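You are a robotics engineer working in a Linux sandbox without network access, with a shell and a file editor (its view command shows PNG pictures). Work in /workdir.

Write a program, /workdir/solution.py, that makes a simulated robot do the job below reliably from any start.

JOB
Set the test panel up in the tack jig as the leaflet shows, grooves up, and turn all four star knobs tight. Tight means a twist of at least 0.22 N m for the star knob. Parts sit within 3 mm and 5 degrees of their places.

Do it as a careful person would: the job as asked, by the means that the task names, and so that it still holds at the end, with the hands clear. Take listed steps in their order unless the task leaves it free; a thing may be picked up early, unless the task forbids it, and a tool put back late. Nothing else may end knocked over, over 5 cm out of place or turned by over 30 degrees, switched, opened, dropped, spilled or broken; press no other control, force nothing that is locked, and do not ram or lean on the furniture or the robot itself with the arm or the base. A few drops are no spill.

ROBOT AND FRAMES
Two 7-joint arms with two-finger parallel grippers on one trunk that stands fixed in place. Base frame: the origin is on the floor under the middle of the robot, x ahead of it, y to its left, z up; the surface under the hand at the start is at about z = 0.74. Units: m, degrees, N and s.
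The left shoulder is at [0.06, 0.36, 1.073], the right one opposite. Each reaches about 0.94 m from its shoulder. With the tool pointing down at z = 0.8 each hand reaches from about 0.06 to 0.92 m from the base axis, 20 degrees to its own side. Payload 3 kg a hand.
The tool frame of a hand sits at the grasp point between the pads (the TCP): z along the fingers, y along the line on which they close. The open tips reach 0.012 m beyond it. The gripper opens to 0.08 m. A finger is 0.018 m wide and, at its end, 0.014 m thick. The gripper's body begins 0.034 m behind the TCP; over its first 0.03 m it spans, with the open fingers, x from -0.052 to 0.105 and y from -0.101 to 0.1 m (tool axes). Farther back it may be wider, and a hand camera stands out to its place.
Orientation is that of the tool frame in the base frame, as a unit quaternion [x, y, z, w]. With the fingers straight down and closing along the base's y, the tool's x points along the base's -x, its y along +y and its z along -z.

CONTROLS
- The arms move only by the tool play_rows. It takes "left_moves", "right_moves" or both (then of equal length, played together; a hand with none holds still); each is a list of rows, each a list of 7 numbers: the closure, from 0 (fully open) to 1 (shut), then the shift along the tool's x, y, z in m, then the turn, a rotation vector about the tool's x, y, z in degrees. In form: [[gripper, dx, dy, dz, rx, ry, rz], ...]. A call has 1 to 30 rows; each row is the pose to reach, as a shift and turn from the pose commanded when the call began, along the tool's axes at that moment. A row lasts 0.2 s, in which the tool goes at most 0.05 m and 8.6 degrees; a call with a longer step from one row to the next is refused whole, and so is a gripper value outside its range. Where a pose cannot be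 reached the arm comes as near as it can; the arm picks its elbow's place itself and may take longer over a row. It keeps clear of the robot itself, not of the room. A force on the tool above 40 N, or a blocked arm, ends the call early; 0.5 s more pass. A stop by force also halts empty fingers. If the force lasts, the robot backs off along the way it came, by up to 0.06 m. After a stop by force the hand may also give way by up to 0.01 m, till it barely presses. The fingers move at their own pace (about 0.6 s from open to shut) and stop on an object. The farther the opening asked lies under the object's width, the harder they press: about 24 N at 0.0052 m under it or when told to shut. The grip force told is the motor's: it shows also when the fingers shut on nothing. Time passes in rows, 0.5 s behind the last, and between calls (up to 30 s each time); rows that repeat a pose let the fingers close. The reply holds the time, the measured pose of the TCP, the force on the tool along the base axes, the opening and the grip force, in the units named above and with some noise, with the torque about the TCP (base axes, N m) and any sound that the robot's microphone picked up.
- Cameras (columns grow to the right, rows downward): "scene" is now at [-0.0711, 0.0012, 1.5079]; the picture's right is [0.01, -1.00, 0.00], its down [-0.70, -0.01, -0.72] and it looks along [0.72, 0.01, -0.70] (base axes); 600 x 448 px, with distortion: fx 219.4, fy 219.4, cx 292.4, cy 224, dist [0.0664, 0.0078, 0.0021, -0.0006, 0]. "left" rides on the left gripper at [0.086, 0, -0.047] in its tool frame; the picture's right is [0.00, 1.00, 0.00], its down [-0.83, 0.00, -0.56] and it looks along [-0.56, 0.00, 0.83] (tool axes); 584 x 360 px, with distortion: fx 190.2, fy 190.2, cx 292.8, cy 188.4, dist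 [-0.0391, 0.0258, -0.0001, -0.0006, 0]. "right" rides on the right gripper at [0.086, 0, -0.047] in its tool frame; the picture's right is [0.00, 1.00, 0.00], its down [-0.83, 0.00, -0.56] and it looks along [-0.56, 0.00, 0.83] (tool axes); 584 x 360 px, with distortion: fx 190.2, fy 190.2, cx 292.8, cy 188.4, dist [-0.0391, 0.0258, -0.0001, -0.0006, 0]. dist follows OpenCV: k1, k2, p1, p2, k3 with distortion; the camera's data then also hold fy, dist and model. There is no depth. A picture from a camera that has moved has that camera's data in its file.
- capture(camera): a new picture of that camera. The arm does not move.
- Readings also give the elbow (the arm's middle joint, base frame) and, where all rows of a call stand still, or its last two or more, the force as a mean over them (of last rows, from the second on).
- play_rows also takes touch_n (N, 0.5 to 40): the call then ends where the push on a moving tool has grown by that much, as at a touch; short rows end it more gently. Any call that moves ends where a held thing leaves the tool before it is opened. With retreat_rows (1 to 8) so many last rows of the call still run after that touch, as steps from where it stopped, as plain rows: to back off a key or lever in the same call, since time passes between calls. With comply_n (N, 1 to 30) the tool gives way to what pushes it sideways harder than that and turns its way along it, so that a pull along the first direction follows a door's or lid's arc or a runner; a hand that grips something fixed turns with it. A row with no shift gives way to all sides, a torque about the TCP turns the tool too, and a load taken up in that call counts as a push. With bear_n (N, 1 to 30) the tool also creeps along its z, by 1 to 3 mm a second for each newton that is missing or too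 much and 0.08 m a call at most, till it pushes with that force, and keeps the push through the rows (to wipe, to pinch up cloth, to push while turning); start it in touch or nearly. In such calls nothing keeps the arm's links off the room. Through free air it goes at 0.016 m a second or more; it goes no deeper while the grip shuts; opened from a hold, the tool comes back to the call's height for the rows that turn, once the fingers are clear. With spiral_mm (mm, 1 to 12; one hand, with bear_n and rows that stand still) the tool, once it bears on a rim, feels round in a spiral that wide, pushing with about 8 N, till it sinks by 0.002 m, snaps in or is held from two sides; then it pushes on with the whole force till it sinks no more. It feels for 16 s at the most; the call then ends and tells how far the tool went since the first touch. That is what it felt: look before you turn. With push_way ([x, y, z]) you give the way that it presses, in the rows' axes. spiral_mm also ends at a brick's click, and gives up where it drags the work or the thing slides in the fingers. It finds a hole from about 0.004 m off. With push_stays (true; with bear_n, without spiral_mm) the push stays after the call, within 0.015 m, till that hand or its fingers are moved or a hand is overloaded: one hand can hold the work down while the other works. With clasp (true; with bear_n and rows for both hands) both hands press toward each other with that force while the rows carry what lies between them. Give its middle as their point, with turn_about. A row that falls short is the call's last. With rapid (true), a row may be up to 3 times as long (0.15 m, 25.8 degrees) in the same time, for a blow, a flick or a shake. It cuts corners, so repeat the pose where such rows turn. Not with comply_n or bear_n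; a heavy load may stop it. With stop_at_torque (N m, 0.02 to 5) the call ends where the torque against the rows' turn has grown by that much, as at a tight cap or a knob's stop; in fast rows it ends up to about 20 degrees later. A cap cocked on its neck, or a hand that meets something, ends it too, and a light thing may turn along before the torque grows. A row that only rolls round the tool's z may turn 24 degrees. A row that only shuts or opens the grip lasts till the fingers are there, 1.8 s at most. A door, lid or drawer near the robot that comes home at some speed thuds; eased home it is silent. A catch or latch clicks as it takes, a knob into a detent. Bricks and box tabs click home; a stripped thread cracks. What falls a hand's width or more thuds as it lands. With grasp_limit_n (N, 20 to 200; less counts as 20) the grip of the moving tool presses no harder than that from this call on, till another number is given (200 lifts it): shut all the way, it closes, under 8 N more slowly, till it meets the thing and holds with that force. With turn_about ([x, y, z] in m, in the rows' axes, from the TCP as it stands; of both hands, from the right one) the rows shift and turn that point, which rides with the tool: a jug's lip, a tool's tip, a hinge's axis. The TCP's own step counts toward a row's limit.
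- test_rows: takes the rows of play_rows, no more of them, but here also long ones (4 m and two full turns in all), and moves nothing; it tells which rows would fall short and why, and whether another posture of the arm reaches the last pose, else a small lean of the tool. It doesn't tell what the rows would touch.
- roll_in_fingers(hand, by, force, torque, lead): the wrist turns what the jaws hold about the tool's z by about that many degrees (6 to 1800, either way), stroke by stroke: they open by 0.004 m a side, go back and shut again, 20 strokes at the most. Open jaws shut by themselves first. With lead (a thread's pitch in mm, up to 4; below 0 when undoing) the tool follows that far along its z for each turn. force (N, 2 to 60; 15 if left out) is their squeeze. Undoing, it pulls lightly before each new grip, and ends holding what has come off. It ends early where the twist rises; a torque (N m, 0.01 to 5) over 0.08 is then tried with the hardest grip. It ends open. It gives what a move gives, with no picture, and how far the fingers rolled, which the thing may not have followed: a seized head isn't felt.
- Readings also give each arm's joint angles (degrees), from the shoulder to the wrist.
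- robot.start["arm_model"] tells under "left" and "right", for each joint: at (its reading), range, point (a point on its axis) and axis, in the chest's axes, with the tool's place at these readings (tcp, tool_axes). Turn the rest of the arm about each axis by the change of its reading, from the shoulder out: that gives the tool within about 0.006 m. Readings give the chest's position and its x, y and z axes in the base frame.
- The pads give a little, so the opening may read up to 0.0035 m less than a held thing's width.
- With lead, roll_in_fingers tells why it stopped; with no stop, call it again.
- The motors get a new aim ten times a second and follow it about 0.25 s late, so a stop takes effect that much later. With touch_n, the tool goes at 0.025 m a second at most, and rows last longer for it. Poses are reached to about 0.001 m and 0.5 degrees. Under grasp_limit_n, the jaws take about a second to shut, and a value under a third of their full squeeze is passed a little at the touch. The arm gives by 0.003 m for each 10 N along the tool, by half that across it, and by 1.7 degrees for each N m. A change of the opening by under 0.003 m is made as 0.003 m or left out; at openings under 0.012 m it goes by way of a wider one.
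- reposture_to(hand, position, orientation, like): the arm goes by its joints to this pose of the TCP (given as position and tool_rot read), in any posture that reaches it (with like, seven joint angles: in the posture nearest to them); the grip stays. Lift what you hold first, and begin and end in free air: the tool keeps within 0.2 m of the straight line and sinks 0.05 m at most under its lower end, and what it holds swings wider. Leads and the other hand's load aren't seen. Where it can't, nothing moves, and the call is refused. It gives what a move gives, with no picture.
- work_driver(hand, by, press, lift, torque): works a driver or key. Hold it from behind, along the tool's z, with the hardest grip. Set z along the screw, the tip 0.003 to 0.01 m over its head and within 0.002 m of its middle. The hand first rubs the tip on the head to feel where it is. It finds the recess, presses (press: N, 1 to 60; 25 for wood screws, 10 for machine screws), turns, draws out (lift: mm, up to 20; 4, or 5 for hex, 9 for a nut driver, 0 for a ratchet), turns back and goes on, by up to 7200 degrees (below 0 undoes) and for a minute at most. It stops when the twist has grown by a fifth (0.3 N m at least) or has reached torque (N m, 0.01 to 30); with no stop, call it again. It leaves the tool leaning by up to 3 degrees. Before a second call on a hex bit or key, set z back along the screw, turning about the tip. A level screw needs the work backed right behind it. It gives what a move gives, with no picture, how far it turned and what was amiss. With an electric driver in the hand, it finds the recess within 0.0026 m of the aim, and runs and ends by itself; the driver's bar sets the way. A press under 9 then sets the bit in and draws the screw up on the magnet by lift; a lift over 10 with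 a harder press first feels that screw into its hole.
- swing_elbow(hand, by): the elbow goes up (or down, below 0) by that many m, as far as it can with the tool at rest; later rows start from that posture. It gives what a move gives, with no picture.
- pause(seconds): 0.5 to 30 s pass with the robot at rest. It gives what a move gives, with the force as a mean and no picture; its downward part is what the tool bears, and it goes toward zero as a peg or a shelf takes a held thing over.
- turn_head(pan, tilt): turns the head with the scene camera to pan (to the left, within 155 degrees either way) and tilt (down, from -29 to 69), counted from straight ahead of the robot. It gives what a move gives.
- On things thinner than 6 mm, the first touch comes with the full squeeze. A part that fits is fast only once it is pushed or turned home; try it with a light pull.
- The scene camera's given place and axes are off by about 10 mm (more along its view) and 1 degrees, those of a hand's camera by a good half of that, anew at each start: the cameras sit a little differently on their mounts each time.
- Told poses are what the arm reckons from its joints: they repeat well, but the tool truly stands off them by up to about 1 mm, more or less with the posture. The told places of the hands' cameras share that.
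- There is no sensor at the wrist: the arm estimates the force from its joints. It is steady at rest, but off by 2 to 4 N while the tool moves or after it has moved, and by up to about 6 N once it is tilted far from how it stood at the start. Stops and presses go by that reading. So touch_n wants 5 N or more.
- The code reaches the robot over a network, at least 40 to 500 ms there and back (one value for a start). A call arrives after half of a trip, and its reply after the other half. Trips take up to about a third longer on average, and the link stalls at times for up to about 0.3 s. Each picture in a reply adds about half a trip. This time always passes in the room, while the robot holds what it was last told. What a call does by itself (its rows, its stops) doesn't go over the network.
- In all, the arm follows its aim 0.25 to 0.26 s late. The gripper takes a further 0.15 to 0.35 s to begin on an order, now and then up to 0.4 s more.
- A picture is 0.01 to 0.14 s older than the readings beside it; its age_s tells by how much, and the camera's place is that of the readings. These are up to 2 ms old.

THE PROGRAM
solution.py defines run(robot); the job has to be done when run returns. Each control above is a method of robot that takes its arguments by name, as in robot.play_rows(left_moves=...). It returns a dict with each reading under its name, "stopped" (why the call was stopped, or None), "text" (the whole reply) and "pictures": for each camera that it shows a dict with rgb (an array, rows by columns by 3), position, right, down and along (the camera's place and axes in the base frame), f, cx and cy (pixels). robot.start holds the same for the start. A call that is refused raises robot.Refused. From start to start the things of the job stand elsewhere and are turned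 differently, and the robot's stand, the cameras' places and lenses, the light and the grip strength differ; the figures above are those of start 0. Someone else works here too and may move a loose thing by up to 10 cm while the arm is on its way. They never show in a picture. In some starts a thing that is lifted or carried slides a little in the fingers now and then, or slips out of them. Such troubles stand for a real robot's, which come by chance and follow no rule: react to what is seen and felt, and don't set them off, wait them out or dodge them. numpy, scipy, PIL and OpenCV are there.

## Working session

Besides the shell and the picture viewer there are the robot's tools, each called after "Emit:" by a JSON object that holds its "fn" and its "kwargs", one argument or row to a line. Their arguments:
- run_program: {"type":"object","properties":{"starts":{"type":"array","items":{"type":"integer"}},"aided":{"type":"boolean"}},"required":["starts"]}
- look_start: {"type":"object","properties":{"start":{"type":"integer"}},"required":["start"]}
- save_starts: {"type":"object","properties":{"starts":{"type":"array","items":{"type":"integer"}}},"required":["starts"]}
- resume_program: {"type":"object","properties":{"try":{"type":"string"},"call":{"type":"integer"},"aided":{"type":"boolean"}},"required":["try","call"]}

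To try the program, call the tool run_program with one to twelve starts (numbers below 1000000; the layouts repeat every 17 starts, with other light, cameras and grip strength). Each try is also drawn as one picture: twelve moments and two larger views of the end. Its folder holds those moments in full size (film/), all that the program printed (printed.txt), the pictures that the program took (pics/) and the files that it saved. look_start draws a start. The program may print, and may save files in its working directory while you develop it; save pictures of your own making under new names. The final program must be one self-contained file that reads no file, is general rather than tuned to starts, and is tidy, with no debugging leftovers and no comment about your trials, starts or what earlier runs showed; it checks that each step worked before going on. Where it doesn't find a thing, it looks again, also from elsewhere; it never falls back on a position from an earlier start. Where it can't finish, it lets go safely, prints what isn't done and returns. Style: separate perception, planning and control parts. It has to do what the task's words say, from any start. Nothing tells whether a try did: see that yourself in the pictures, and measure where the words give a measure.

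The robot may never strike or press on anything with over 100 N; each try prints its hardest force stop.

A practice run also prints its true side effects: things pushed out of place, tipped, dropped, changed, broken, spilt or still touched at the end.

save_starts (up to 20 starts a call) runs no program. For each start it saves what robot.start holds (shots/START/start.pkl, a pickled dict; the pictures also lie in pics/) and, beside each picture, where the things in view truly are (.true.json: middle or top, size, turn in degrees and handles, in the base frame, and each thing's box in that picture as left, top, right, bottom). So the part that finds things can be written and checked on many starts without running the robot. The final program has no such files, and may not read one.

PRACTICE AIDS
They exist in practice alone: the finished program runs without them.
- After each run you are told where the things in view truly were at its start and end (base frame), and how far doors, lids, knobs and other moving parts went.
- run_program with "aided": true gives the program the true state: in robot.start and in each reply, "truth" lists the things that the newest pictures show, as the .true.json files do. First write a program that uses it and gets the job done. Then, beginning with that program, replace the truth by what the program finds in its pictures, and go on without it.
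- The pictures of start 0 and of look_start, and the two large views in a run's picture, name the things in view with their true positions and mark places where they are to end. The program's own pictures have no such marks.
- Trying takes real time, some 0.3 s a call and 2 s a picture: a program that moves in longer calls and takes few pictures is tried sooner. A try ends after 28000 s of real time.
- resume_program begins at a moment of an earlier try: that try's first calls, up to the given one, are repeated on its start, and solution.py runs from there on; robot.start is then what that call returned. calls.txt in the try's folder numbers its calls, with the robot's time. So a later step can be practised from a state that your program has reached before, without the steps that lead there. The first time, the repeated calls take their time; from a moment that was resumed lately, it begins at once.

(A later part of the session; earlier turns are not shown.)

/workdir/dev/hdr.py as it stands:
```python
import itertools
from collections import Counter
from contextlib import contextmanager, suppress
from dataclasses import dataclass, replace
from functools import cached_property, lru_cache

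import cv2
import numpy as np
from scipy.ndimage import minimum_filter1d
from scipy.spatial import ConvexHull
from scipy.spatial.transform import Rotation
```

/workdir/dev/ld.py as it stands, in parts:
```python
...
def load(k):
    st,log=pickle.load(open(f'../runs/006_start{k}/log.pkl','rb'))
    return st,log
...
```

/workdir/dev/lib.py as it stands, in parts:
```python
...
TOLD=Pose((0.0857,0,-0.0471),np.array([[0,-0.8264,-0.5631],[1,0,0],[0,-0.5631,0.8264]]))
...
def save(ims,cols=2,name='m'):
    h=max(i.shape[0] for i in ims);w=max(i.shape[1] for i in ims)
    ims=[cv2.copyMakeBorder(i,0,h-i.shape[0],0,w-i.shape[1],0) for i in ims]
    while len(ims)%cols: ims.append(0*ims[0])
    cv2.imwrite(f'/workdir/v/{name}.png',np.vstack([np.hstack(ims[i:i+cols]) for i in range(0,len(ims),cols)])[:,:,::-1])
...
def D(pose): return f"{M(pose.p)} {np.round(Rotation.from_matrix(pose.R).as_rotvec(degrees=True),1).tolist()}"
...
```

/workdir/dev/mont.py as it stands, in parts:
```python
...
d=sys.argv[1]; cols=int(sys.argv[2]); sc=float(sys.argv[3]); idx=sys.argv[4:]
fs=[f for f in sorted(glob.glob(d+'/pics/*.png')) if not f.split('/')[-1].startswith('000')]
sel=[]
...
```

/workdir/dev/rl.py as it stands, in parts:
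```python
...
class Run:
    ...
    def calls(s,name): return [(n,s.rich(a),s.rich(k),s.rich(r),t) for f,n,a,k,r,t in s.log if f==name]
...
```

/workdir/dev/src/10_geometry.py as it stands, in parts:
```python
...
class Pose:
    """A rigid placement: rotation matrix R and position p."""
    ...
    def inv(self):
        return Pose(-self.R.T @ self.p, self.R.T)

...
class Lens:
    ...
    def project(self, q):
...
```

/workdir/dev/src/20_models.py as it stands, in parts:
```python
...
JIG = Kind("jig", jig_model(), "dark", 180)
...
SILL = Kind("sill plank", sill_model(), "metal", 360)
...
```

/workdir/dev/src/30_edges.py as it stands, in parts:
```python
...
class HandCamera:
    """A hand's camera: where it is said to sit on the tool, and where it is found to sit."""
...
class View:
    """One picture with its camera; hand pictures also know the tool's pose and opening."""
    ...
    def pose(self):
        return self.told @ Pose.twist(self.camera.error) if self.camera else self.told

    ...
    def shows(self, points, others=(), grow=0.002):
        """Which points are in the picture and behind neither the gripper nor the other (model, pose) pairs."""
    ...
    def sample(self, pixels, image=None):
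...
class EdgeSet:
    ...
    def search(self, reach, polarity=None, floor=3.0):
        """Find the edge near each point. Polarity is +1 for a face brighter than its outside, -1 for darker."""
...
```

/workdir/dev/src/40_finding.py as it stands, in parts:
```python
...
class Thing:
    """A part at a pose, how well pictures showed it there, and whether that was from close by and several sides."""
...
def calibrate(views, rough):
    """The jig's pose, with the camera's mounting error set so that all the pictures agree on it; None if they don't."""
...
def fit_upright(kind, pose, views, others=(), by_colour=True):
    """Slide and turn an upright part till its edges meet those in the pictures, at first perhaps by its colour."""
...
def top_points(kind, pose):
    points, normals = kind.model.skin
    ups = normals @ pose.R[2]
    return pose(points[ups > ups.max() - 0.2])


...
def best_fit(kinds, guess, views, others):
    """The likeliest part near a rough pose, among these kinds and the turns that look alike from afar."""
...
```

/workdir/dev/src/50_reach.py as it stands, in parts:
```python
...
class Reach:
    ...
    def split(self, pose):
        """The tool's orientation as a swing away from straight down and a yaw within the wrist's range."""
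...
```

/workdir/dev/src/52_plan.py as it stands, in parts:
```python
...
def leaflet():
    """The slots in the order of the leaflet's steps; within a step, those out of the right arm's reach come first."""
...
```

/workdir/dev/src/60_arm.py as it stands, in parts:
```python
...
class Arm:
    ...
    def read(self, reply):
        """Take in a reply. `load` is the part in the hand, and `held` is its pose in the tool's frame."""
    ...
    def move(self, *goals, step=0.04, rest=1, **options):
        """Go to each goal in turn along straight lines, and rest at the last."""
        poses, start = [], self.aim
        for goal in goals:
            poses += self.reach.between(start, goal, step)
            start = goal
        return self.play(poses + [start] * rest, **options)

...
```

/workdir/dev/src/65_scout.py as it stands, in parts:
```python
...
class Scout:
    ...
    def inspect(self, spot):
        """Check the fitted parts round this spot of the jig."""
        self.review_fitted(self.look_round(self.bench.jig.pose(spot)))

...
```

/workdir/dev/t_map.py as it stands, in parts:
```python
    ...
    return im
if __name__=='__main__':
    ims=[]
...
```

```bash
cd /workdir/runs/040_start97; sed -n 335,415p calls.txt | tr '\n' ';'; echo; ls pics | grep png | awk -F_ '$1>330 && $1<420' | tr '\n' ' '; cat /workdir/dev/lib.py | head -60; cat /workdir/dev/t_v.py
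```

```text
335 827.0 s play_rows;336 829.1 s play_rows;337 835.1 s play_rows;338 840.6 s play_rows;339 840.9 s capture;340 842.7 s play_rows;341 845.3 s play_rows;342 846.7 s play_rows;343 846.9 s capture;344 848.8 s play_rows;345 855.9 s play_rows;346 860.6 s play_rows;347 861.0 s capture;348 863.2 s play_rows;349 865.3 s play_rows;350 867.1 s play_rows;351 870.2 s play_rows;352 872.9 s play_rows;353 873.2 s capture;354 875.6 s play_rows;355 877.2 s play_rows;356 880.9 s play_rows;357 881.1 s capture;358 885.8 s play_rows;359 886.0 s capture;360 890.9 s play_rows;361 891.1 s capture;362 896.6 s play_rows;363 896.9 s capture;364 901.1 s play_rows;365 901.3 s capture;366 906.4 s play_rows;367 906.6 s capture;368 911.4 s play_rows;369 911.6 s capture;370 915.9 s play_rows;371 916.1 s capture;372 927.4 s play_rows;373 927.5 s capture;374 933.2 s play_rows;375 933.4 s capture;376 938.3 s play_rows;377 938.5 s capture;378 945.4 s play_rows;379 946.6 s play_rows;380 946.8 s capture;381 949.7 s play_rows;382 950.0 s capture;383 955.1 s play_rows;384 955.3 s capture;385 960.2 s play_rows;386 960.5 s capture;387 965.3 s play_rows;388 965.5 s capture;389 968.8 s play_rows;390 969.0 s capture;391 973.3 s play_rows;392 973.5 s capture;393 978.3 s play_rows;394 978.5 s capture;395 983.6 s play_rows;396 983.9 s capture;397 995.7 s play_rows;398 995.9 s capture;399 1001.0 s play_rows;400 1001.2 s capture;401 1006.1 s play_rows;402 1006.3 s capture;403 1010.5 s play_rows;404 1010.8 s capture;405 1021.9 s play_rows;406 1025.8 s play_rows;407 1026.2 s capture;408 1030.5 s play_rows;409 1030.7 s capture;410 1035.6 s play_rows;411 1035.8 s capture;412 1040.9 s play_rows;413 1041.1 s capture;414 1053.1 s play_rows;415 1056.0 s play_rows;
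332_right.png 340_right.png 346_right.png 348_right.png 356_right.png 361_right.png 364_right.png 366_right.png 368_right.png 370_right.png 372_right.png 376_right.png 381_right.png 387_left.png 391_left.png 395_left.png 402_left.png 406_left.png 408_left.png 410_left.png 412_left.png 414_left.png 416_left.png 418_left.png import glob,pickle,json,os
_here=os.path.dirname(os.path.abspath(__file__))
exec(open(_here+'/hdr.py').read())
for _f in sorted(glob.glob(_here+'/src/*.py')): exec(compile(open(_f).read(),_f,'exec'))
def note(*a): pass
TOLD=Pose((0.0857,0,-0.0471),np.array([[0,-0.8264,-0.5631],[1,0,0],[0,-0.5631,0.8264]]))
_u,_s,_v=np.linalg.svd(TOLD.R);TOLD.R=_u@_v
def draw(view,sets=(),scale=3,crop=None,gain=1.3,flip=True,pts=()):
    im=cv2.resize(np.clip(view.rgb*gain,0,255).astype(np.uint8),None,fx=scale,fy=scale,interpolation=cv2.INTER_CUBIC)
    f=lambda p:tuple(np.round((p+0.5)*scale-0.5).astype(int))
    for e in sets:
        for k,p in enumerate(e.pixels):
            ok=hasattr(e,'offset') and e.weight[k]>0.1 and abs(e.offset[k])<1
            cv2.circle(im,f(p),1,(0,255,0) if ok else (255,0,0),-1)
    for p in pts: cv2.circle(im,f(p),1,(0,255,255),-1)
    if crop is not None:
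        x0,y0,x1,y1=[int(c*scale) for c in crop]; im=im[max(y0,0):y1,max(x0,0):x1]
    return np.ascontiguousarray(im[::-1,::-1] if flip else im)
def save(ims,cols=2,name='m'):
    h=max(i.shape[0] for i in ims);w=max(i.shape[1] for i in ims)
    ims=[cv2.copyMakeBorder(i,0,h-i.shape[0],0,w-i.shape[1],0) for i in ims]
    while len(ims)%cols: ims.append(0*ims[0])
    cv2.imwrite(f'/workdir/v/{name}.png',np.vstack([np.hstack(ims[i:i+cols]) for i in range(0,len(ims),cols)])[:,:,::-1])
def overlay(view,things,scale=2,flip=True,crop=None,label=True):
    im=cv2.resize(view.rgb,None,fx=scale,fy=scale,interpolation=cv2.INTER_CUBIC)
    txt=[]
    for t in things:
        e=EdgeSet(view,t.kind.model,t.pose)
        for p in e.pixels: cv2.circle(im,tuple(np.round((p+.5)*scale-.5).astype(int)),0 if scale<3 else 1,(0,255,0),-1)
        if len(e.pixels) and label: txt.append((e.pixels.mean(0)*scale,f'{t.kind.name[:4]}{t.score:.2f}'))
    if flip: im=np.ascontiguousarray(im[::-1,::-1])
    for p,s in txt:
        if flip: p=np.array(im.shape[1::-1])-p
        cv2.putText(im,s,tuple(p.astype(int)),0,0.45,(255,255,0),1)
    if crop is not None: im=im[int(crop[1]*scale):int(crop[3]*scale),int(crop[0]*scale):int(crop[2]*scale)]
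    return im
def M(v): return np.round(np.asarray(v)*1000,1).tolist()
def D(pose): return f"{M(pose.p)} {np.round(Rotation.from_matrix(pose.R).as_rotvec(degrees=True),1).tolist()}"
def truth_near(*a): return ''
# t_v.py RUN scale cols call.. : the pictures taken at or before these calls, with overlay of traced results
from rl import *
import sys
r=Run(sys.argv[1]); ims=[]
for c in map(int,sys.argv[4:]):
    v=r.at(c); th=[]
    for f,n,a,k,res,t in r.log:
        if n==v.call:
            a=r.rich(a); res=r.rich(res)
            if f=='find_held': th.append(Thing(a[0],v.tool@res))
            elif f=='end_shows': th.append(a[0])
            elif isinstance(res,Thing): th.append(res)
    im=overlay(v,th,int(sys.argv[2]),label=False); cv2.putText(im,str(v.call),(5,15),0,.5,(255,255,0)); ims.append(im)
save(ims,int(sys.argv[3]))
```

```bash
cd /workdir/dev; cat > fr.py <<'EOF'
# pictures of a run of the final build
from lib import *
import sys
from PIL import Image
class Film:
    def __init__(s,run):
        s.dir=glob.glob(f'/workdir/runs/{run}*')[0]
        s.names=[os.path.basename(f)[:-4] for f in sorted(glob.glob(s.dir+'/pics/*.png')) if not os.path.basename(f).startswith('000')]
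        caps=[int(l.split()[0]) for l in open(s.dir+'/calls.txt') if 'capture' in l]
        assert len(caps)==len(s.names),(len(caps),len(s.names))
        s.by=dict(zip(caps,s.names)); s.caps=caps
        s.cams={}; s.jig_for={}
        for side in ('left','right'):
            cam=s.cams[side]=HandCamera(TOLD)
            v=s.view([c for c in caps if side in s.by[c]][0])
            grid=np.meshgrid(np.arange(0.58,0.92,0.01),np.arange(-0.5,0.5,0.01),[0.74]); spots=np.stack(grid,-1).reshape(-1,3)
            cam.table_tone=np.median(v.sample(v.project(spots[v.shows(spots)]),v.tone),axis=0)
            s.jig_for[side]=calibrate([s.view(c) for c in [c for c in caps if side in s.by[c]][1:5]],Pose((.755,.05,.76)))
    def view(s,c,opening=0.08):
        n=s.by[c]; p=json.load(open(f'{s.dir}/pics/{n}.json')); p['rgb']=np.array(Image.open(f'{s.dir}/pics/{n}.png'))[...,:3]
        v=View(p,s.cams[n.split('_')[1]],opening); v.call=c; v.side=n.split('_')[1]; return v
if __name__=='__main__':
    f=Film(sys.argv[1]); print({k:D(v) for k,v in f.jig_for.items()})
    ims=[]
    for c in f.caps:
        if int(sys.argv[2])<=c<=int(sys.argv[3]):
            im=np.ascontiguousarray(f.view(c).rgb[::-1,::-1]); cv2.putText(im,f'{c} {f.by[c]}',(5,15),0,.5,(255,255,0)); ims.append(im)
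    save(ims,3)
EOF
python fr.py 040_start97 336 386
```

```text
{'left': '[754.9, 50.9, 760.3] [0.0, 0.0, -0.2]', 'right': '[754.6, 51.5, 758.2] [0.0, 0.0, 0.3]'}
```

View /workdir/v/m.png

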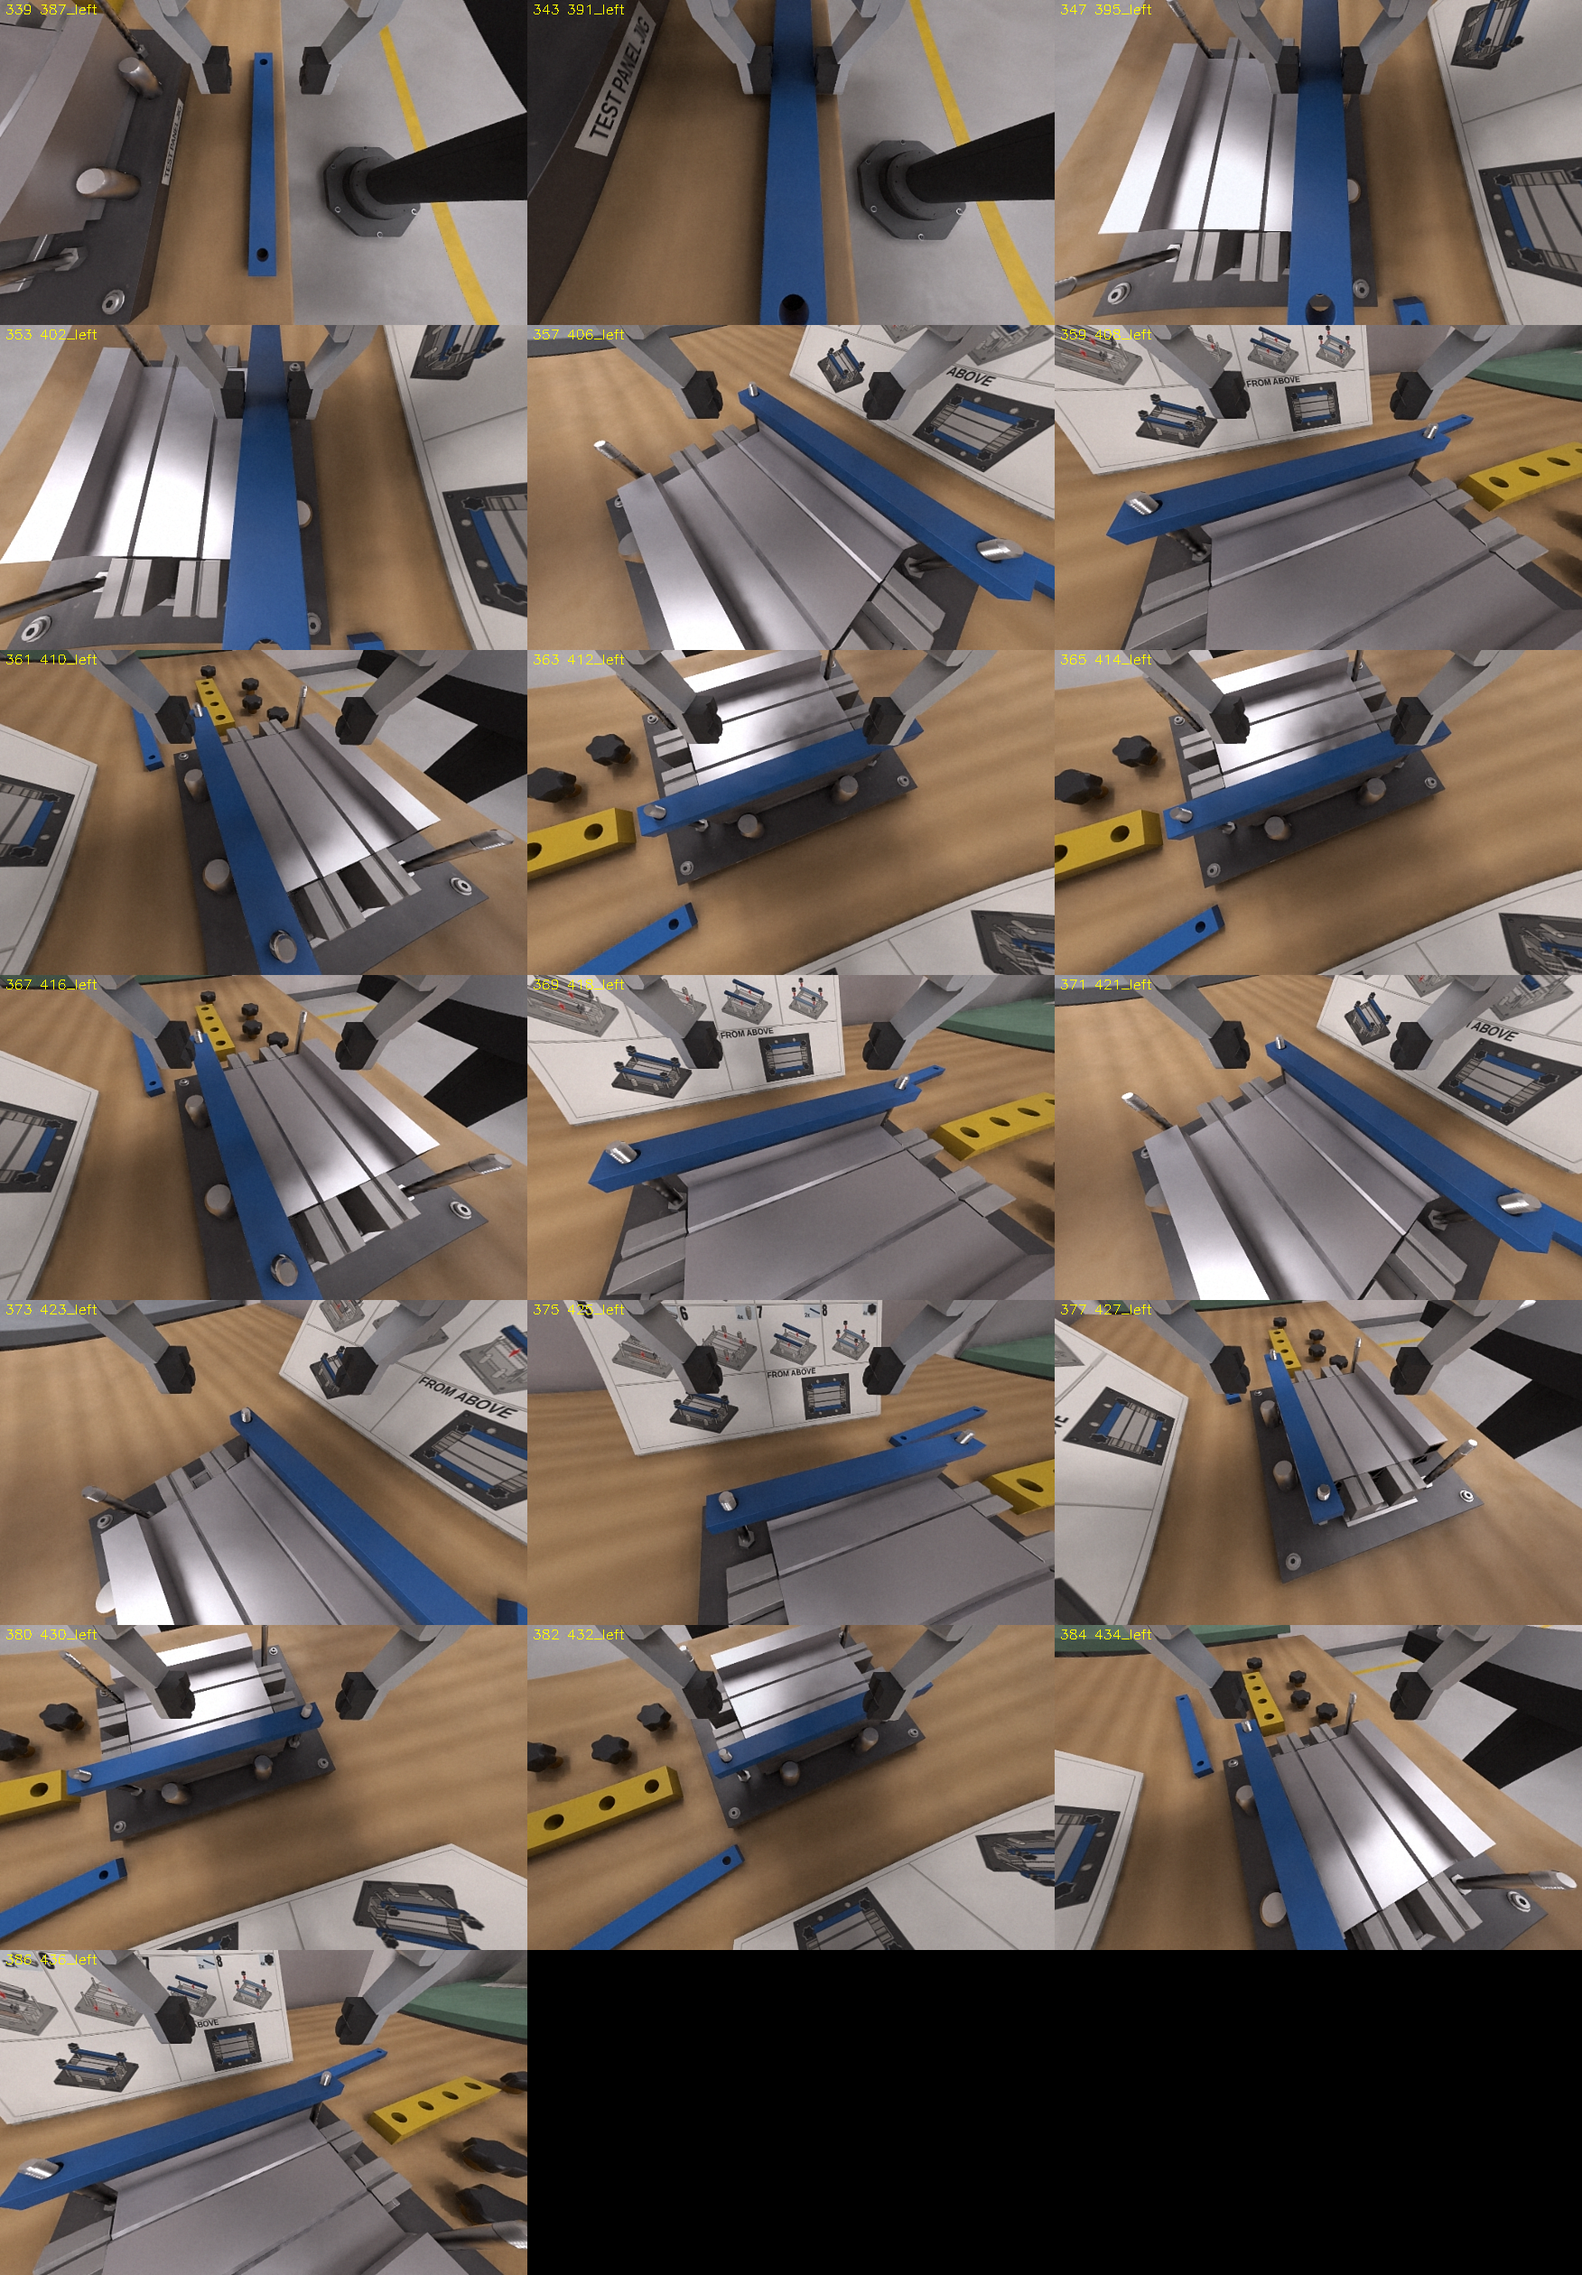

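```bash
cd /workdir/dev; cat > t_hid.py <<'EOF'
from fr import *
f=Film('040_start97'); jig=f.jig_for['left']
S=leaflet(); fitted=[Thing(s.kind,jig@s.place) for s in S[:14]]
J=Thing(JIG,jig); sill=fitted[8]
def shares(thing,views,others):
    tops=top_points(thing.kind,thing.pose)
    return np.round([(v.shows(tops,[thing.body,*others])&(np.linalg.norm(tops-v.pose.p,axis=1)<0.3)).mean() for v in views],2)
for cs in ([357,359,361,363],[365,367,369,371],[373,375,377,380],[382,384,386,388]):
    views=[f.view(c) for c in cs]
    for name,rest in (('no clamp',fitted[:13]),('clamp',fitted)):
        others=[t.body for t in [J]+rest if t is not sill]
        s=fit_upright(SILL,sill.pose,views,others,False); b=best_fit((SILL,),sill.pose,views,others)
        print(cs,name,shares(sill,views,others),round(s.score,2),D(sill.pose.inv()@s.pose),'best',round(b.score,2),D(sill.pose.inv()@b.pose))
EOF
python t_hid.py
```

```text
[357, 359, 361, 363] no clamp [1.   1.   0.92 0.73] 0.25 [-1.0, 0.3, 0.0] [0.0, 0.0, -0.2] best 0.25 [-1.0, 0.3, 0.0] [0.0, 0.0, -0.2]
[357, 359, 361, 363] clamp [0.54 0.54 0.38 0.15] 0.8 [-1.1, 0.3, 0.0] [0.0, 0.0, -0.2] best 0.8 [-1.1, 0.3, 0.0] [0.0, 0.0, -0.2]
[365, 367, 369, 371] no clamp [0.74 0.92 1.   1.  ] 0.25 [-1.1, 0.5, 0.0] [0.0, 0.0, -0.2] best 0.26 [-5.4, 0.5, 0.0] [0.0, 0.0, -0.2]
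[365, 367, 369, 371] clamp [0.23 0.38 0.54 0.54] 0.78 [-1.1, 0.5, 0.0] [0.0, 0.0, -0.2] best 0.78 [-1.1, 0.5, 0.0] [0.0, 0.0, -0.2]
[373, 375, 377, 380] no clamp [0.94 1.   0.92 0.77] 0.19 [-1.3, 0.4, 0.0] [0.0, 0.0, -0.2] best 0.23 [-5.5, 0.5, 0.0] [0.0, 0.0, -0.2]
[373, 375, 377, 380] clamp [0.49 0.54 0.38 0.15] 0.75 [-1.3, 0.4, 0.0] [0.0, 0.0, -0.2] best 0.75 [-1.3, 0.4, 0.0] [0.0, 0.0, -0.2]
[382, 384, 386, 388] no clamp [0.62 0.92 1.   1.  ] 0.25 [-0.9, 0.3, 0.0] [0.0, 0.0, -0.2] best 0.31 [-8.0, 0.2, -0.0] [-0.0, -0.0, -179.7]
[382, 384, 386, 388] clamp [0.14 0.46 0.54 0.54] 0.78 [-1.0, 0.3, 0.0] [0.0, 0.0, -0.2] best 0.78 [-1.0, 0.3, 0.0] [0.0, 0.0, -0.2]
```

```bash
cd /workdir/dev; cat > ed.py <<'EOF'
import glob
files={f:open(f).read() for f in glob.glob('/workdir/dev/src/*.py')}
def R(old,new):
    hits=[f for f,s in files.items() if old in s]
    assert len(hits)==1 and files[hits[0]].count(old)==1,(old,hits)
    files[hits[0]]=files[hits[0]].replace(old,new)
def W():
    for f,s in files.items(): open(f,'w').write(s)
EOF
python - <<'EOF'
from ed import *
R('''                if move.slot:
                    self.scout.inspect(move.slot.place.p)
''','''                if move.slot:
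                    self.scout.inspect(move.slot.place.p)
''')
R('''        """Check the fitted parts round this spot of the jig."""
''','''        """Check the fitted parts round this spot of the jig, once whatever might lie on them has been found."""
        self.search()
''')
R('''def is_in_sight(thing, views, others):
    """Whether at least two pictures show most of the thing's top from close by."""''',
'''def is_in_sight(thing, views, others, least=0.6):
    """Whether at least two pictures show this share of the thing's top from close by."""''')
R('sum(share > 0.6 for share in shares)','sum(share > least for share in shares)')
R('''    """A part that plainly sits at or on one of these places in the jig, or None. Only a plank may be some way off."""
    places = [place for place in places if is_in_sight(Thing(kind, place), views, others)]
''','''    """A part that plainly sits at or on one of these places in the jig, or None.

    Only a plank can sit level some way off its place, and a sill plank may be half hidden by its clamp bar.
    """
    least = 0.4 if kind is SILL else 0.6
    places = [place for place in places if is_in_sight(Thing(kind, place), views, others, least)]
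''')
W()
EOF
grep -n -B6 -A3 "stop=.*orce" /workdir/runs/039_start84/trace.txt | cut -c1-330 | head -60
```

```text
37-[61] t=136.1 play_rows left n=7 {'touch_n': 12} p=[585.1, 290.7, 755.8] F=[1.5, -0.8, -0.3] T=[-0.03, -0.03, 0.19] open=0.034 grip=0.0 j=[1, 33, 6, 126, -31, 26, -55] stop=None []
38-[62] t=137.4 play_rows left n=2 {} p=[585.2, 290.8, 755.9] F=[2.1, -0.9, 1.2] T=[0.0, 0.01, 0.31] open=0.0178 grip=23.9 j=[1, 33, 6, 126, -31, 26, -55] stop=None []
39-[64] t=139.1 play_rows left n=5 {} p=[585.6, 290.8, 776.3] F=[0.4, -0.9, -4.5] T=[0.12, 0.04, 0.02] open=0.0178 grip=24.2 j=[0, 30, 7, 127, -30, 28, -57] stop=None []
40-[65] t=145.9 play_rows left n=30 {} p=[756.7, 49.5, 802.6] F=[0.6, 0.3, -3.7] T=[0.02, 0.2, 0.05] open=0.0178 grip=24.2 j=[19, 64, 12, 58, -22, 65, -55] stop=None []
41-[66] t=147.9 play_rows left n=7 {} p=[727.3, 49.3, 793.0] F=[2.9, -1.0, -2.3] T=[0.07, 0.22, 0.16] open=0.0178 grip=23.7 j=[19, 58, 12, 70, -22, 59, -52] stop=None []
42-[68] t=149.8 play_rows left n=5 {} p=[727.6, 48.7, 784.3] F=[0.2, -0.5, -4.6] T=[0.09, 0.06, 0.26] open=0.0178 grip=23.8 j=[19, 59, 12, 69, -23, 59, -52] stop=None []
43:[69] t=151.9 play_rows left n=7 {'touch_n': 7} p=[727.6, 49.3, 775.7] F=[1.3, 0.4, -1.3] T=[-0.24, 0.1, 0.18] open=0.0178 grip=23.6 j=[19, 60, 12, 69, -23, 58, -52] stop=stopped in row 7 (left hand): the force on the tool changed by as much as was asked; the commanded pose now lies on the row's line, as far along as the tool 
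44-[70] t=153.2 play_rows left n=2 {} p=[727.6, 49.4, 775.8] F=[1.3, 0.0, 1.1] T=[-0.12, 0.09, 0.17] open=0.0229 grip=0.1 j=[19, 60, 12, 69, -23, 58, -52] stop=None []
45-[71] t=155.4 play_rows left n=8 {} p=[726.6, 49.2, 836.2] F=[-0.1, -1.7, -0.8] T=[0.02, -0.03, -0.02] open=0.0229 grip=0.1 j=[18, 54, 13, 72, -22, 62, -52] stop=None []
46-[72] t=161.4 play_rows left n=25 {} p=[726.7, 50.4, 874.8] F=[-0.1, -0.1, -2.9] T=[0.1, -0.17, -0.07] open=0.08 grip=0.0 j=[-6, 46, 34, 96, -44, 30, -153] stop=None []
--
52-[83] t=183.9 play_rows left n=7 {'touch_n': 12} p=[565.7, -100.5, 775.3] F=[0.6, -0.8, 0.3] T=[0.1, 0.02, 0.13] open=0.046 grip=0.0 j=[36, 51, 6, 85, 2, 52, 38] stop=None []
53-[84] t=185.2 play_rows left n=2 {} p=[565.7, -100.6, 775.3] F=[0.7, -0.8, 0.3] T=[0.1, 0.02, 0.13] open=0.0296 grip=24.1 j=[36, 51, 6, 85, 2, 52, 38] stop=None []
54-[85] t=186.8 play_rows left n=5 {} p=[565.2, -99.9, 794.8] F=[-0.3, 0.0, -1.0] T=[0.17, -0.15, -0.05] open=0.0296 grip=23.8 j=[36, 49, 6, 86, 2, 53, 38] stop=None []
55-[86] t=193.5 play_rows left n=28 {} p=[740.8, 106.0, 830.2] F=[-0.6, -0.5, -1.2] T=[0.04, 0.02, 0.0] open=0.0296 grip=23.7 j=[0, 49, 25, 87, -31, 44, -112] stop=None []
56-[87] t=196.0 play_rows left n=10 {} p=[775.3, 146.4, 812.5] F=[2.1, -0.9, -2.0] T=[0.29, 0.12, -0.03] open=0.0296 grip=23.9 j=[-5, 55, 28, 83, -38, 42, -142] stop=None []
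57-[89] t=198.1 play_rows left n=5 {} p=[775.2, 145.6, 803.6] F=[0.5, -2.3, -2.7] T=[0.12, -0.19, 0.04] open=0.0296 grip=24.3 j=[-5, 56, 28, 82, -38, 41, -142] stop=None []
58:[90] t=200.5 play_rows left n=7 {'touch_n': 7} p=[776.6, 146.1, 795.3] F=[1.5, -0.1, -2.5] T=[0.03, 0.03, 0.21] open=0.0296 grip=24.1 j=[-4, 57, 27, 82, -38, 41, -142] stop=stopped in row 7 (left hand): the force on the tool changed by as much as was asked; the commanded pose now lies on the row's line, as far along as the to
59-[91] t=201.9 play_rows left n=2 {} p=[775.5, 146.0, 795.4] F=[-0.2, 0.4, -1.0] T=[0.09, -0.06, 0.17] open=0.0347 grip=0.1 j=[-4, 56, 27, 82, -38, 41, -142] stop=None []
60-[92] t=203.8 play_rows left n=7 {} p=[775.5, 145.6, 854.8] F=[0.6, -1.6, -2.3] T=[0.08, -0.03, 0.01] open=0.0347 grip=0.1 j=[-6, 50, 30, 84, -36, 45, -143] stop=None []
61-[94] t=209.0 play_rows left n=20 {} p=[565.9, -242.5, 859.1] F=[-1.3, 1.4, -2.0] T=[-0.3, -0.18, -0.13] open=0.0456 grip=0.2 j=[33, 59, 30, 66, -40, 57, -115] stop=None []
--
63-[97] t=213.0 play_rows left n=7 {'touch_n': 12} p=[565.9, -242.7, 775.0] F=[-0.6, 0.4, 0.3] T=[-0.09, -0.06, -0.08] open=0.0456 grip=0.0 j=[35, 68, 27, 61, -41, 53, -115] stop=None []
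64-[98] t=214.6 play_rows left n=2 {} p=[566.0, -242.8, 775.0] F=[-0.3, 0.2, 2.5] T=[-0.06, -0.06, -0.08] open=0.0296 grip=24.3 j=[35, 68, 27, 61, -41, 53, -115] stop=None []
65-[99] t=216.1 play_rows left n=5 {} p=[566.0, -241.8, 794.3] F=[-0.7, 0.3, -0.6] T=[0.03, -0.22, -0.25] open=0.0296 grip=24.7 j=[34, 66, 28, 63, -41, 54, -115] stop=None []
66-[100] t=223.2 play_rows left n=30 {} p=[611.5, -68.7, 813.1] F=[0.9, -0.7, -2.7] T=[-0.04, 0.12, 0.08] open=0.0296 grip=23.8 j=[21, 48, 20, 90, -21, 46, -47] stop=None []
67-[101] t=229.2 play_rows left n=27 {} p=[734.1, 145.7, 810.9] F=[0.3, 0.1, -2.4] T=[0.02, -0.11, 0.03] open=0.0296 grip=24.3 j=[15, 52, 3, 76, 1, 61, 16] stop=None []
68-[103] t=231.1 play_rows left n=5 {} p=[733.2, 145.8, 805.5] F=[2.2, -3.0, -0.9] T=[0.28, 0.09, 0.01] open=0.0296 grip=23.3 j=[15, 53, 3, 76, 1, 61, 16] stop=None []
69:[104] t=232.8 play_rows left n=6 {'touch_n': 7} p=[733.5, 145.9, 797.5] F=[1.1, -2.5, 0.4] T=[0.31, 0.0, 0.18] open=0.0296 grip=23.6 j=[15, 54, 3, 76, 1, 60, 16] stop=stopped in row 6 (left hand): the force on the tool changed by as much as was asked; the commanded pose now lies on the row's line, as far along as the tool got
70-[105] t=233.9 play_rows left n=2 {} p=[732.5, 145.9, 797.6] F=[1.8, -1.7, 0.3] T=[0.19, 0.19, 0.16] open=0.0347 grip=0.1 j=[15, 54, 3, 75, 1, 61, 16] stop=None []
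71-[106] t=235.9 play_rows left n=7 {} p=[732.5, 145.5, 858.1] F=[1.9, -0.9, -1.3] T=[0.04, 0.16, 0.05] open=0.0347 grip=0.2 j=[15, 48, 3, 76, 1, 66, 16] stop=None []
72-[107] t=240.1 play_rows left n=15 {} p=[732.1, 145.9, 894.4] F=[-0.3, 0.4, -1.1] T=[-0.04, -0.07, -0.03] open=0.08 grip=0.1 j=[24, 39, -8, 88, 6, 53, 67] stop=None []
--
80-[120] t=269.9 play_rows right n=7 {'touch_n': 12} p=[616.0, -356.0, 774.7] F=[1.4, 0.6, 0.3] T=[0.09, 0.13, 0.11] open=0.046 grip=0.0 j=[2, 34, -2, 117, 7, 39, 16] stop=None []
81-[121] t=271.4 play_rows right n=2 {} p=[615.9, -356.2, 774.6] F=[0.6, 0.1, 0.2] T=[0.1, 0.08, 0.09] open=0.0296 grip=24.4 j=[2, 34, -2, 117, 7, 39, 16] stop=None []
82-[122] t=273.0 play_rows right n=5 {} p=[615.4, -355.9, 794.9] F=[1.9, 0.6, -0.6] T=[0.07, 0.13, 0.09] open=0.0296 grip=24.8 j=[2, 31, -2, 118, 7, 41, 16] stop=None []
83-[123] t=280.2 play_rows right n=30 {} p=[732.9, -128.5, 844.8] F=[1.6, -0.2, -0.7] T=[0.07, 0.09, 0.1] open=0.0296 grip=24.2 j=[-1, 45, 24, 91, -25, 44, -93] stop=None []
84-[124] t=283.5 play_rows right n=14 {} p=[775.4, -46.0, 812.6] F=[1.2, -0.4, -0.6] T=[0.14, 0.01, 0.0] open=0.0296 grip=23.8 j=[5, 61, 28, 70, -38, 48, -137] stop=None []
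85-[126] t=285.4 play_rows right n=5 {} p=[775.4, -46.2, 803.9] F=[1.6, 1.3, -3.1] T=[0.12, 0.13, 0.01] open=0.0296 grip=24.3 j=[6, 62, 28, 70, -38, 48, -137] stop=None []
86:[127] t=287.5 play_rows right n=7 {'touch_n': 7} p=[775.9, -46.0, 794.6] F=[0.7, 0.5, 0.8] T=[0.07, 0.23, 0.07] open=0.0296 grip=24.1 j=[6, 63, 27, 69, -38, 47, -137] stop=stopped in row 7 (right hand): the force on the tool changed by as much as was asked; the commanded pose now lies on the row's line, as far along as the to
87-[128] t=288.9 play_rows right n=2 {} p=[775.9, -46.0, 794.6] F=[0.5, 0.6, 0.6] T=[0.06, 0.22, 0.07] open=0.0347 grip=0.0 j=[6, 63, 27, 69, -38, 47, -137] stop=None []
88-[129] t=291.1 play_rows right n=8 {} p=[775.6, -46.1, 854.7] F=[1.4, 0.9, -0.6] T=[0.01, 0.27, 0.21] open=0.0347 grip=0.1 j=[4, 57, 29, 71, -36, 51, -138] stop=None []
89-[131] t=295.2 play_rows right n=15 {} p=[605.0, -157.8, 860.1] F=[3.1, 0.6, 0.2] T=[0.14, 0.47, -0.04] open=0.0458 grip=0.1 j=[-3, 25, 24, 123, -34, 34, -96] stop=None []
--
91-[134] t=299.2 play_rows right n=7 {'touch_n': 12} p=[604.9, -157.4, 775.1] F=[2.4, -0.9, -0.1] T=[0.31, 0.16, 0.1] open=0.0458 grip=0.0 j=[2, 36, 17, 119, -43, 26, -89] stop=None []
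92-[135] t=301.1 play_rows right n=2 {} p=[604.8, -157.8, 775.2] F=[1.8, 0.8, 0.9] T=[-0.06, 0.19, 0.29] open=0.0296 grip=24.1 j=[2, 36, 17, 120, -44, 26, -88] stop=None []
93-[136] t=302.6 play_rows right n=5 {} p=[605.0, -158.1, 795.5] F=[2.8, 0.4, 0.6] T=[0.1, 0.42, 0.0] open=0.0296 grip=24.1 j=[1, 33, 19, 121, -42, 28, -90] stop=None []
94-[137] t=309.5 play_rows right n=30 {} p=[733.0, -93.5, 812.5] F=[2.5, -0.1, 0.2] T=[0.13, 0.36, 0.04] open=0.0296 grip=24.4 j=[18, 56, 4, 69, 0, 65, 20] stop=None []
95-[138] t=311.4 play_rows right n=7 {} p=[733.5, -45.2, 812.4] F=[0.3, 2.2, -1.9] T=[-0.11, -0.09, 0.13] open=0.0296 grip=23.7 j=[22, 61, 4, 59, 0, 69, 24] stop=None []
96-[140] t=313.4 play_rows right n=5 {} p=[733.8, -45.4, 803.8] F=[0.8, 1.8, -1.2] T=[-0.07, 0.0, 0.24] open=0.0296 grip=24.1 j=[22, 62, 4, 59, 0, 68, 24] stop=None []
97:[141] t=315.4 play_rows right n=6 {'touch_n': 7} p=[733.6, -45.0, 795.5] F=[0.7, 0.8, 1.0] T=[0.07, 0.07, 0.2] open=0.0296 grip=23.6 j=[22, 63, 4, 58, 0, 68, 24] stop=stopped in row 6 (right hand): the force on the tool changed by as much as was asked; the commanded pose now lies on the row's line, as far along as the tool go
98-[142] t=316.7 play_rows right n=2 {} p=[733.6, -45.0, 795.5] F=[0.5, 0.9, 0.8] T=[0.07, 0.06, 0.19] open=0.0347 grip=0.1 j=[22, 63, 4, 58, 0, 68, 24] stop=None []
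99-[143] t=318.7 play_rows right n=7 {} p=[733.1, -46.2, 855.7] F=[-0.3, 1.4, -0.6] T=[0.03, 0.09, 0.02] open=0.0347 grip=0.1 j=[22, 57, 4, 60, 0, 72, 24] stop=None []
100-[145] t=324.1 play_rows right n=19 {} p=[640.9, -541.2, 927.1] F=[0.3, 0.7, 0.7] T=[0.31, 0.06, 0.13] open=0.08 grip=0.0 j=[-12, 20, -6, 114, 3, 46, -20] stop=None []
--
102-[148] t=330.6 play_rows left n=4 {} p=[795.4, 345.7, 796.2] F=[-0.4, -1.7, -1.0] T=[0.19, -0.06, 0.08] open=0.0699 grip=0.0 j=[-7, 55, 13, 77, -27, 51, -80] stop=None []
103-[149] t=333.2 play_rows left n=8 {'touch_n': 12} p=[795.5, 346.5, 755.4] F=[0.9, -0.6, -0.1] T=[0.1, 0.09, 0.2] open=0.0699 grip=0.0 j=[-6, 59, 12, 75, -28, 48, -79] stop=None []
104-[150] t=334.5 play_rows left n=2 {} p=[795.3, 346.4, 755.7] F=[-0.4, -1.0, -0.1] T=[0.12, 0.02, 0.15] open=0.0538 grip=24.3 j=[-6, 59, 12, 75, -28, 48, -79] stop=None []
105-[152] t=336.3 play_rows left n=5 {} p=[795.5, 346.6, 775.5] F=[-0.3, -2.0, -3.9] T=[0.23, -0.1, 0.03] open=0.0538 grip=24.0 j=[-7, 57, 13, 76, -28, 50, -79] stop=None []
106-[153] t=342.7 play_rows left n=27 {} p=[753.4, 49.2, 823.7] F=[0.6, 0.1, -2.9] T=[0.04, 0.06, -0.11] open=0.0538 grip=24.0 j=[17, 61, 15, 60, -24, 66, -54] stop=None []
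```

```bash
cd /workdir/runs; grep -n "roll_in" 040_start102/calls.txt | head -30 | tr '\n' ';'; echo; grep -n "roll_in" 040_start100/calls.txt | head -30 | tr '\n' ';'
```

```text
358:358 845.9 s roll_in_fingers;442:442 1122.9 s roll_in_fingers;444:444 1188.1 s roll_in_fingers;472:472 1319.0 s roll_in_fingers;474:474 1385.4 s roll_in_fingers;492:492 1483.8 s roll_in_fingers;494:494 1552.5 s roll_in_fingers;512:512 1650.1 s roll_in_fingers;514:514 1714.8 s roll_in_fingers;544:544 1795.5 s roll_in_fingers;588:588 1889.3 s roll_in_fingers;628:628 2006.8 s roll_in_fingers;662:662 2096.1 s roll_in_fingers;
355:355 930.4 s roll_in_fingers;357:357 996.0 s roll_in_fingers;376:376 1100.5 s roll_in_fingers;378:378 1166.8 s roll_in_fingers;396:396 1270.1 s roll_in_fingers;398:398 1339.0 s roll_in_fingers;416:416 1437.4 s roll_in_fingers;418:418 1503.4 s roll_in_fingers;448:448 1588.9 s roll_in_fingers;494:494 1688.6 s roll_in_fingers;519:519 1734.1 s roll_in_fingers;555:555 1832.7 s roll_in_fingers;590:590 1924.3 s roll_in_fingers;615:615 1969.1 s roll_in_fingers;
```

```bash
cd /workdir/runs; grep -h "bear_n': 18" 03[89]*/trace.txt | grep -v "stop=None" | cut -c1-420 | head; echo; grep -h "bear_n': 18" 03[89]*/trace.txt | wc -l;  grep -h -B3 -A3 "bear_n': 18.*stop=[^N]" 039_start84/trace.txt | cut -c1-330; cd ../dev; python fr.py 040_start102 350 400
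```

```text
[320] t=717.4 play_rows right n=23 {'bear_n': 18.0, 'push_way': [-0.4054869207122556, -0.0011600255205614536, 0.9141001102024244]} p=[913.1, -244.7, 767.3] F=[3.3, 2.8, 2.7] T=[-0.12, 0.39, -0.06] open=0.0598 grip=0.1 j=[-3, 81, 24, 42, -34, 36, -166] stop=stopped in row 8 (right hand): the force on the tool passed its limit at 40 N (the readings are from after the stop); the commanded pose is now the measured one []
[327] t=726.9 play_rows right n=20 {'bear_n': 18.0, 'push_way': [-0.40738167477244663, 0.001109650460105062, 0.9132573239429579]} p=[915.9, -241.5, 767.4] F=[-0.6, 2.4, 3.5] T=[0.07, 0.2, -0.07] open=0.0598 grip=0.2 j=[-1, 84, 24, 37, -32, 38, -168] stop=stopped in row 6 (right hand): the force on the tool passed its limit at 40 N (the readings are from after the stop); the commanded pose is now the measured one []
[316] t=765.2 play_rows right n=15 {'bear_n': 18.0, 'push_way': [-0.4051631853916509, -7.203327937507081e-05, 0.9142443809039775]} p=[885.9, -282.9, 766.5] F=[-0.2, 1.5, 1.8] T=[-0.19, 0.04, 0.1] open=0.0601 grip=1.0 j=[-7, 70, 18, 62, -36, 28, -153] stop=stopped in row 6 (right hand): the force on the tool passed its limit at 40 N (the readings are from after the stop); the commanded pose is now the measured one []

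59
[316] t=712.1 play_rows right n=10 {} p=[909.5, -225.6, 816.6] F=[2.5, 0.4, 1.1] T=[0.17, 0.29, 0.05] open=0.0598 grip=0.2 j=[-3, 74, 24, 49, -34, 38, -163] stop=None []
[318] t=713.6 play_rows right n=4 {} p=[908.3, -225.7, 775.3] F=[2.2, 2.3, 0.5] T=[0.06, 0.17, 0.1] open=0.0598 grip=0.1 j=[-2, 80, 23, 44, -34, 37, -164] stop=None []
[319] t=715.4 play_rows right n=7 {'touch_n': 7} p=[908.4, -226.0, 767.2] F=[1.6, 0.1, 1.4] T=[0.09, -0.02, 0.23] open=0.0598 grip=0.2 j=[-1, 81, 23, 42, -34, 37, -165] stop=stopped in row 6 (right hand): the force on the tool changed by as much as was asked; the commanded pose now lies on the row's line, as far along as the too
[320] t=717.4 play_rows right n=23 {'bear_n': 18.0, 'push_way': [-0.4054869207122556, -0.0011600255205614536, 0.9141001102024244]} p=[913.1, -244.7, 767.3] F=[3.3, 2.8, 2.7] T=[-0.12, 0.39, -0.06] open=0.0598 grip=0.1 j=[-3, 81, 24, 42, -34, 36, -166] stop=stopped in row 8 (right hand): the force on the tool passed its limit at 
[321] t=719.4 play_rows right n=7 {} p=[913.3, -244.5, 816.7] F=[1.0, 2.6, 3.3] T=[-0.28, 0.04, -0.03] open=0.0598 grip=0.2 j=[-5, 73, 24, 50, -34, 37, -165] stop=None []
[323] t=721.7 play_rows right n=5 {} p=[912.1, -239.8, 816.6] F=[3.2, 1.4, -0.3] T=[0.15, 0.21, 0.08] open=0.0598 grip=0.1 j=[-4, 74, 24, 49, -33, 38, -165] stop=None []
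[325] t=723.2 play_rows right n=4 {} p=[912.9, -240.0, 773.6] F=[1.0, 0.6, 2.0] T=[0.11, 0.26, 0.22] open=0.0598 grip=0.1 j=[-2, 81, 24, 41, -33, 38, -167] stop=None []
[326] t=725.1 play_rows right n=7 {'touch_n': 7} p=[913.2, -239.3, 767.2] F=[2.8, -1.5, 0.7] T=[0.43, 0.22, 0.36] open=0.0598 grip=0.0 j=[-2, 82, 23, 40, -33, 38, -167] stop=stopped in row 7 (right hand): the force on the tool changed by as much as was asked; the commanded pose now lies on the row's line, as far along as the too
[327] t=726.9 play_rows right n=20 {'bear_n': 18.0, 'push_way': [-0.40738167477244663, 0.001109650460105062, 0.9132573239429579]} p=[915.9, -241.5, 767.4] F=[-0.6, 2.4, 3.5] T=[0.07, 0.2, -0.07] open=0.0598 grip=0.2 j=[-1, 84, 24, 37, -32, 38, -168] stop=stopped in row 6 (right hand): the force on the tool passed its limit at 40
[328] t=728.8 play_rows right n=7 {} p=[915.8, -241.0, 817.0] F=[1.9, 1.2, 0.4] T=[0.13, 0.46, 0.04] open=0.0598 grip=0.0 j=[-4, 75, 24, 47, -33, 38, -166] stop=None []
[330] t=731.1 play_rows right n=5 {} p=[912.3, -240.3, 815.9] F=[3.4, 2.2, 1.4] T=[0.12, 0.34, 0.07] open=0.0598 grip=0.0 j=[-5, 71, 22, 56, -36, 28, -160] stop=None []
[332] t=732.6 play_rows right n=4 {} p=[911.8, -240.7, 774.6] F=[3.8, 1.0, 1.6] T=[0.18, 0.49, 0.25] open=0.0598 grip=0.1 j=[-4, 77, 20, 52, -36, 26, -161] stop=None []
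{'left': '[755.6, 50.4, 760.2] [0.0, 0.0, -0.2]', 'right': '[755.0, 50.7, 760.4] [0.0, 0.0, -0.2]'}
```

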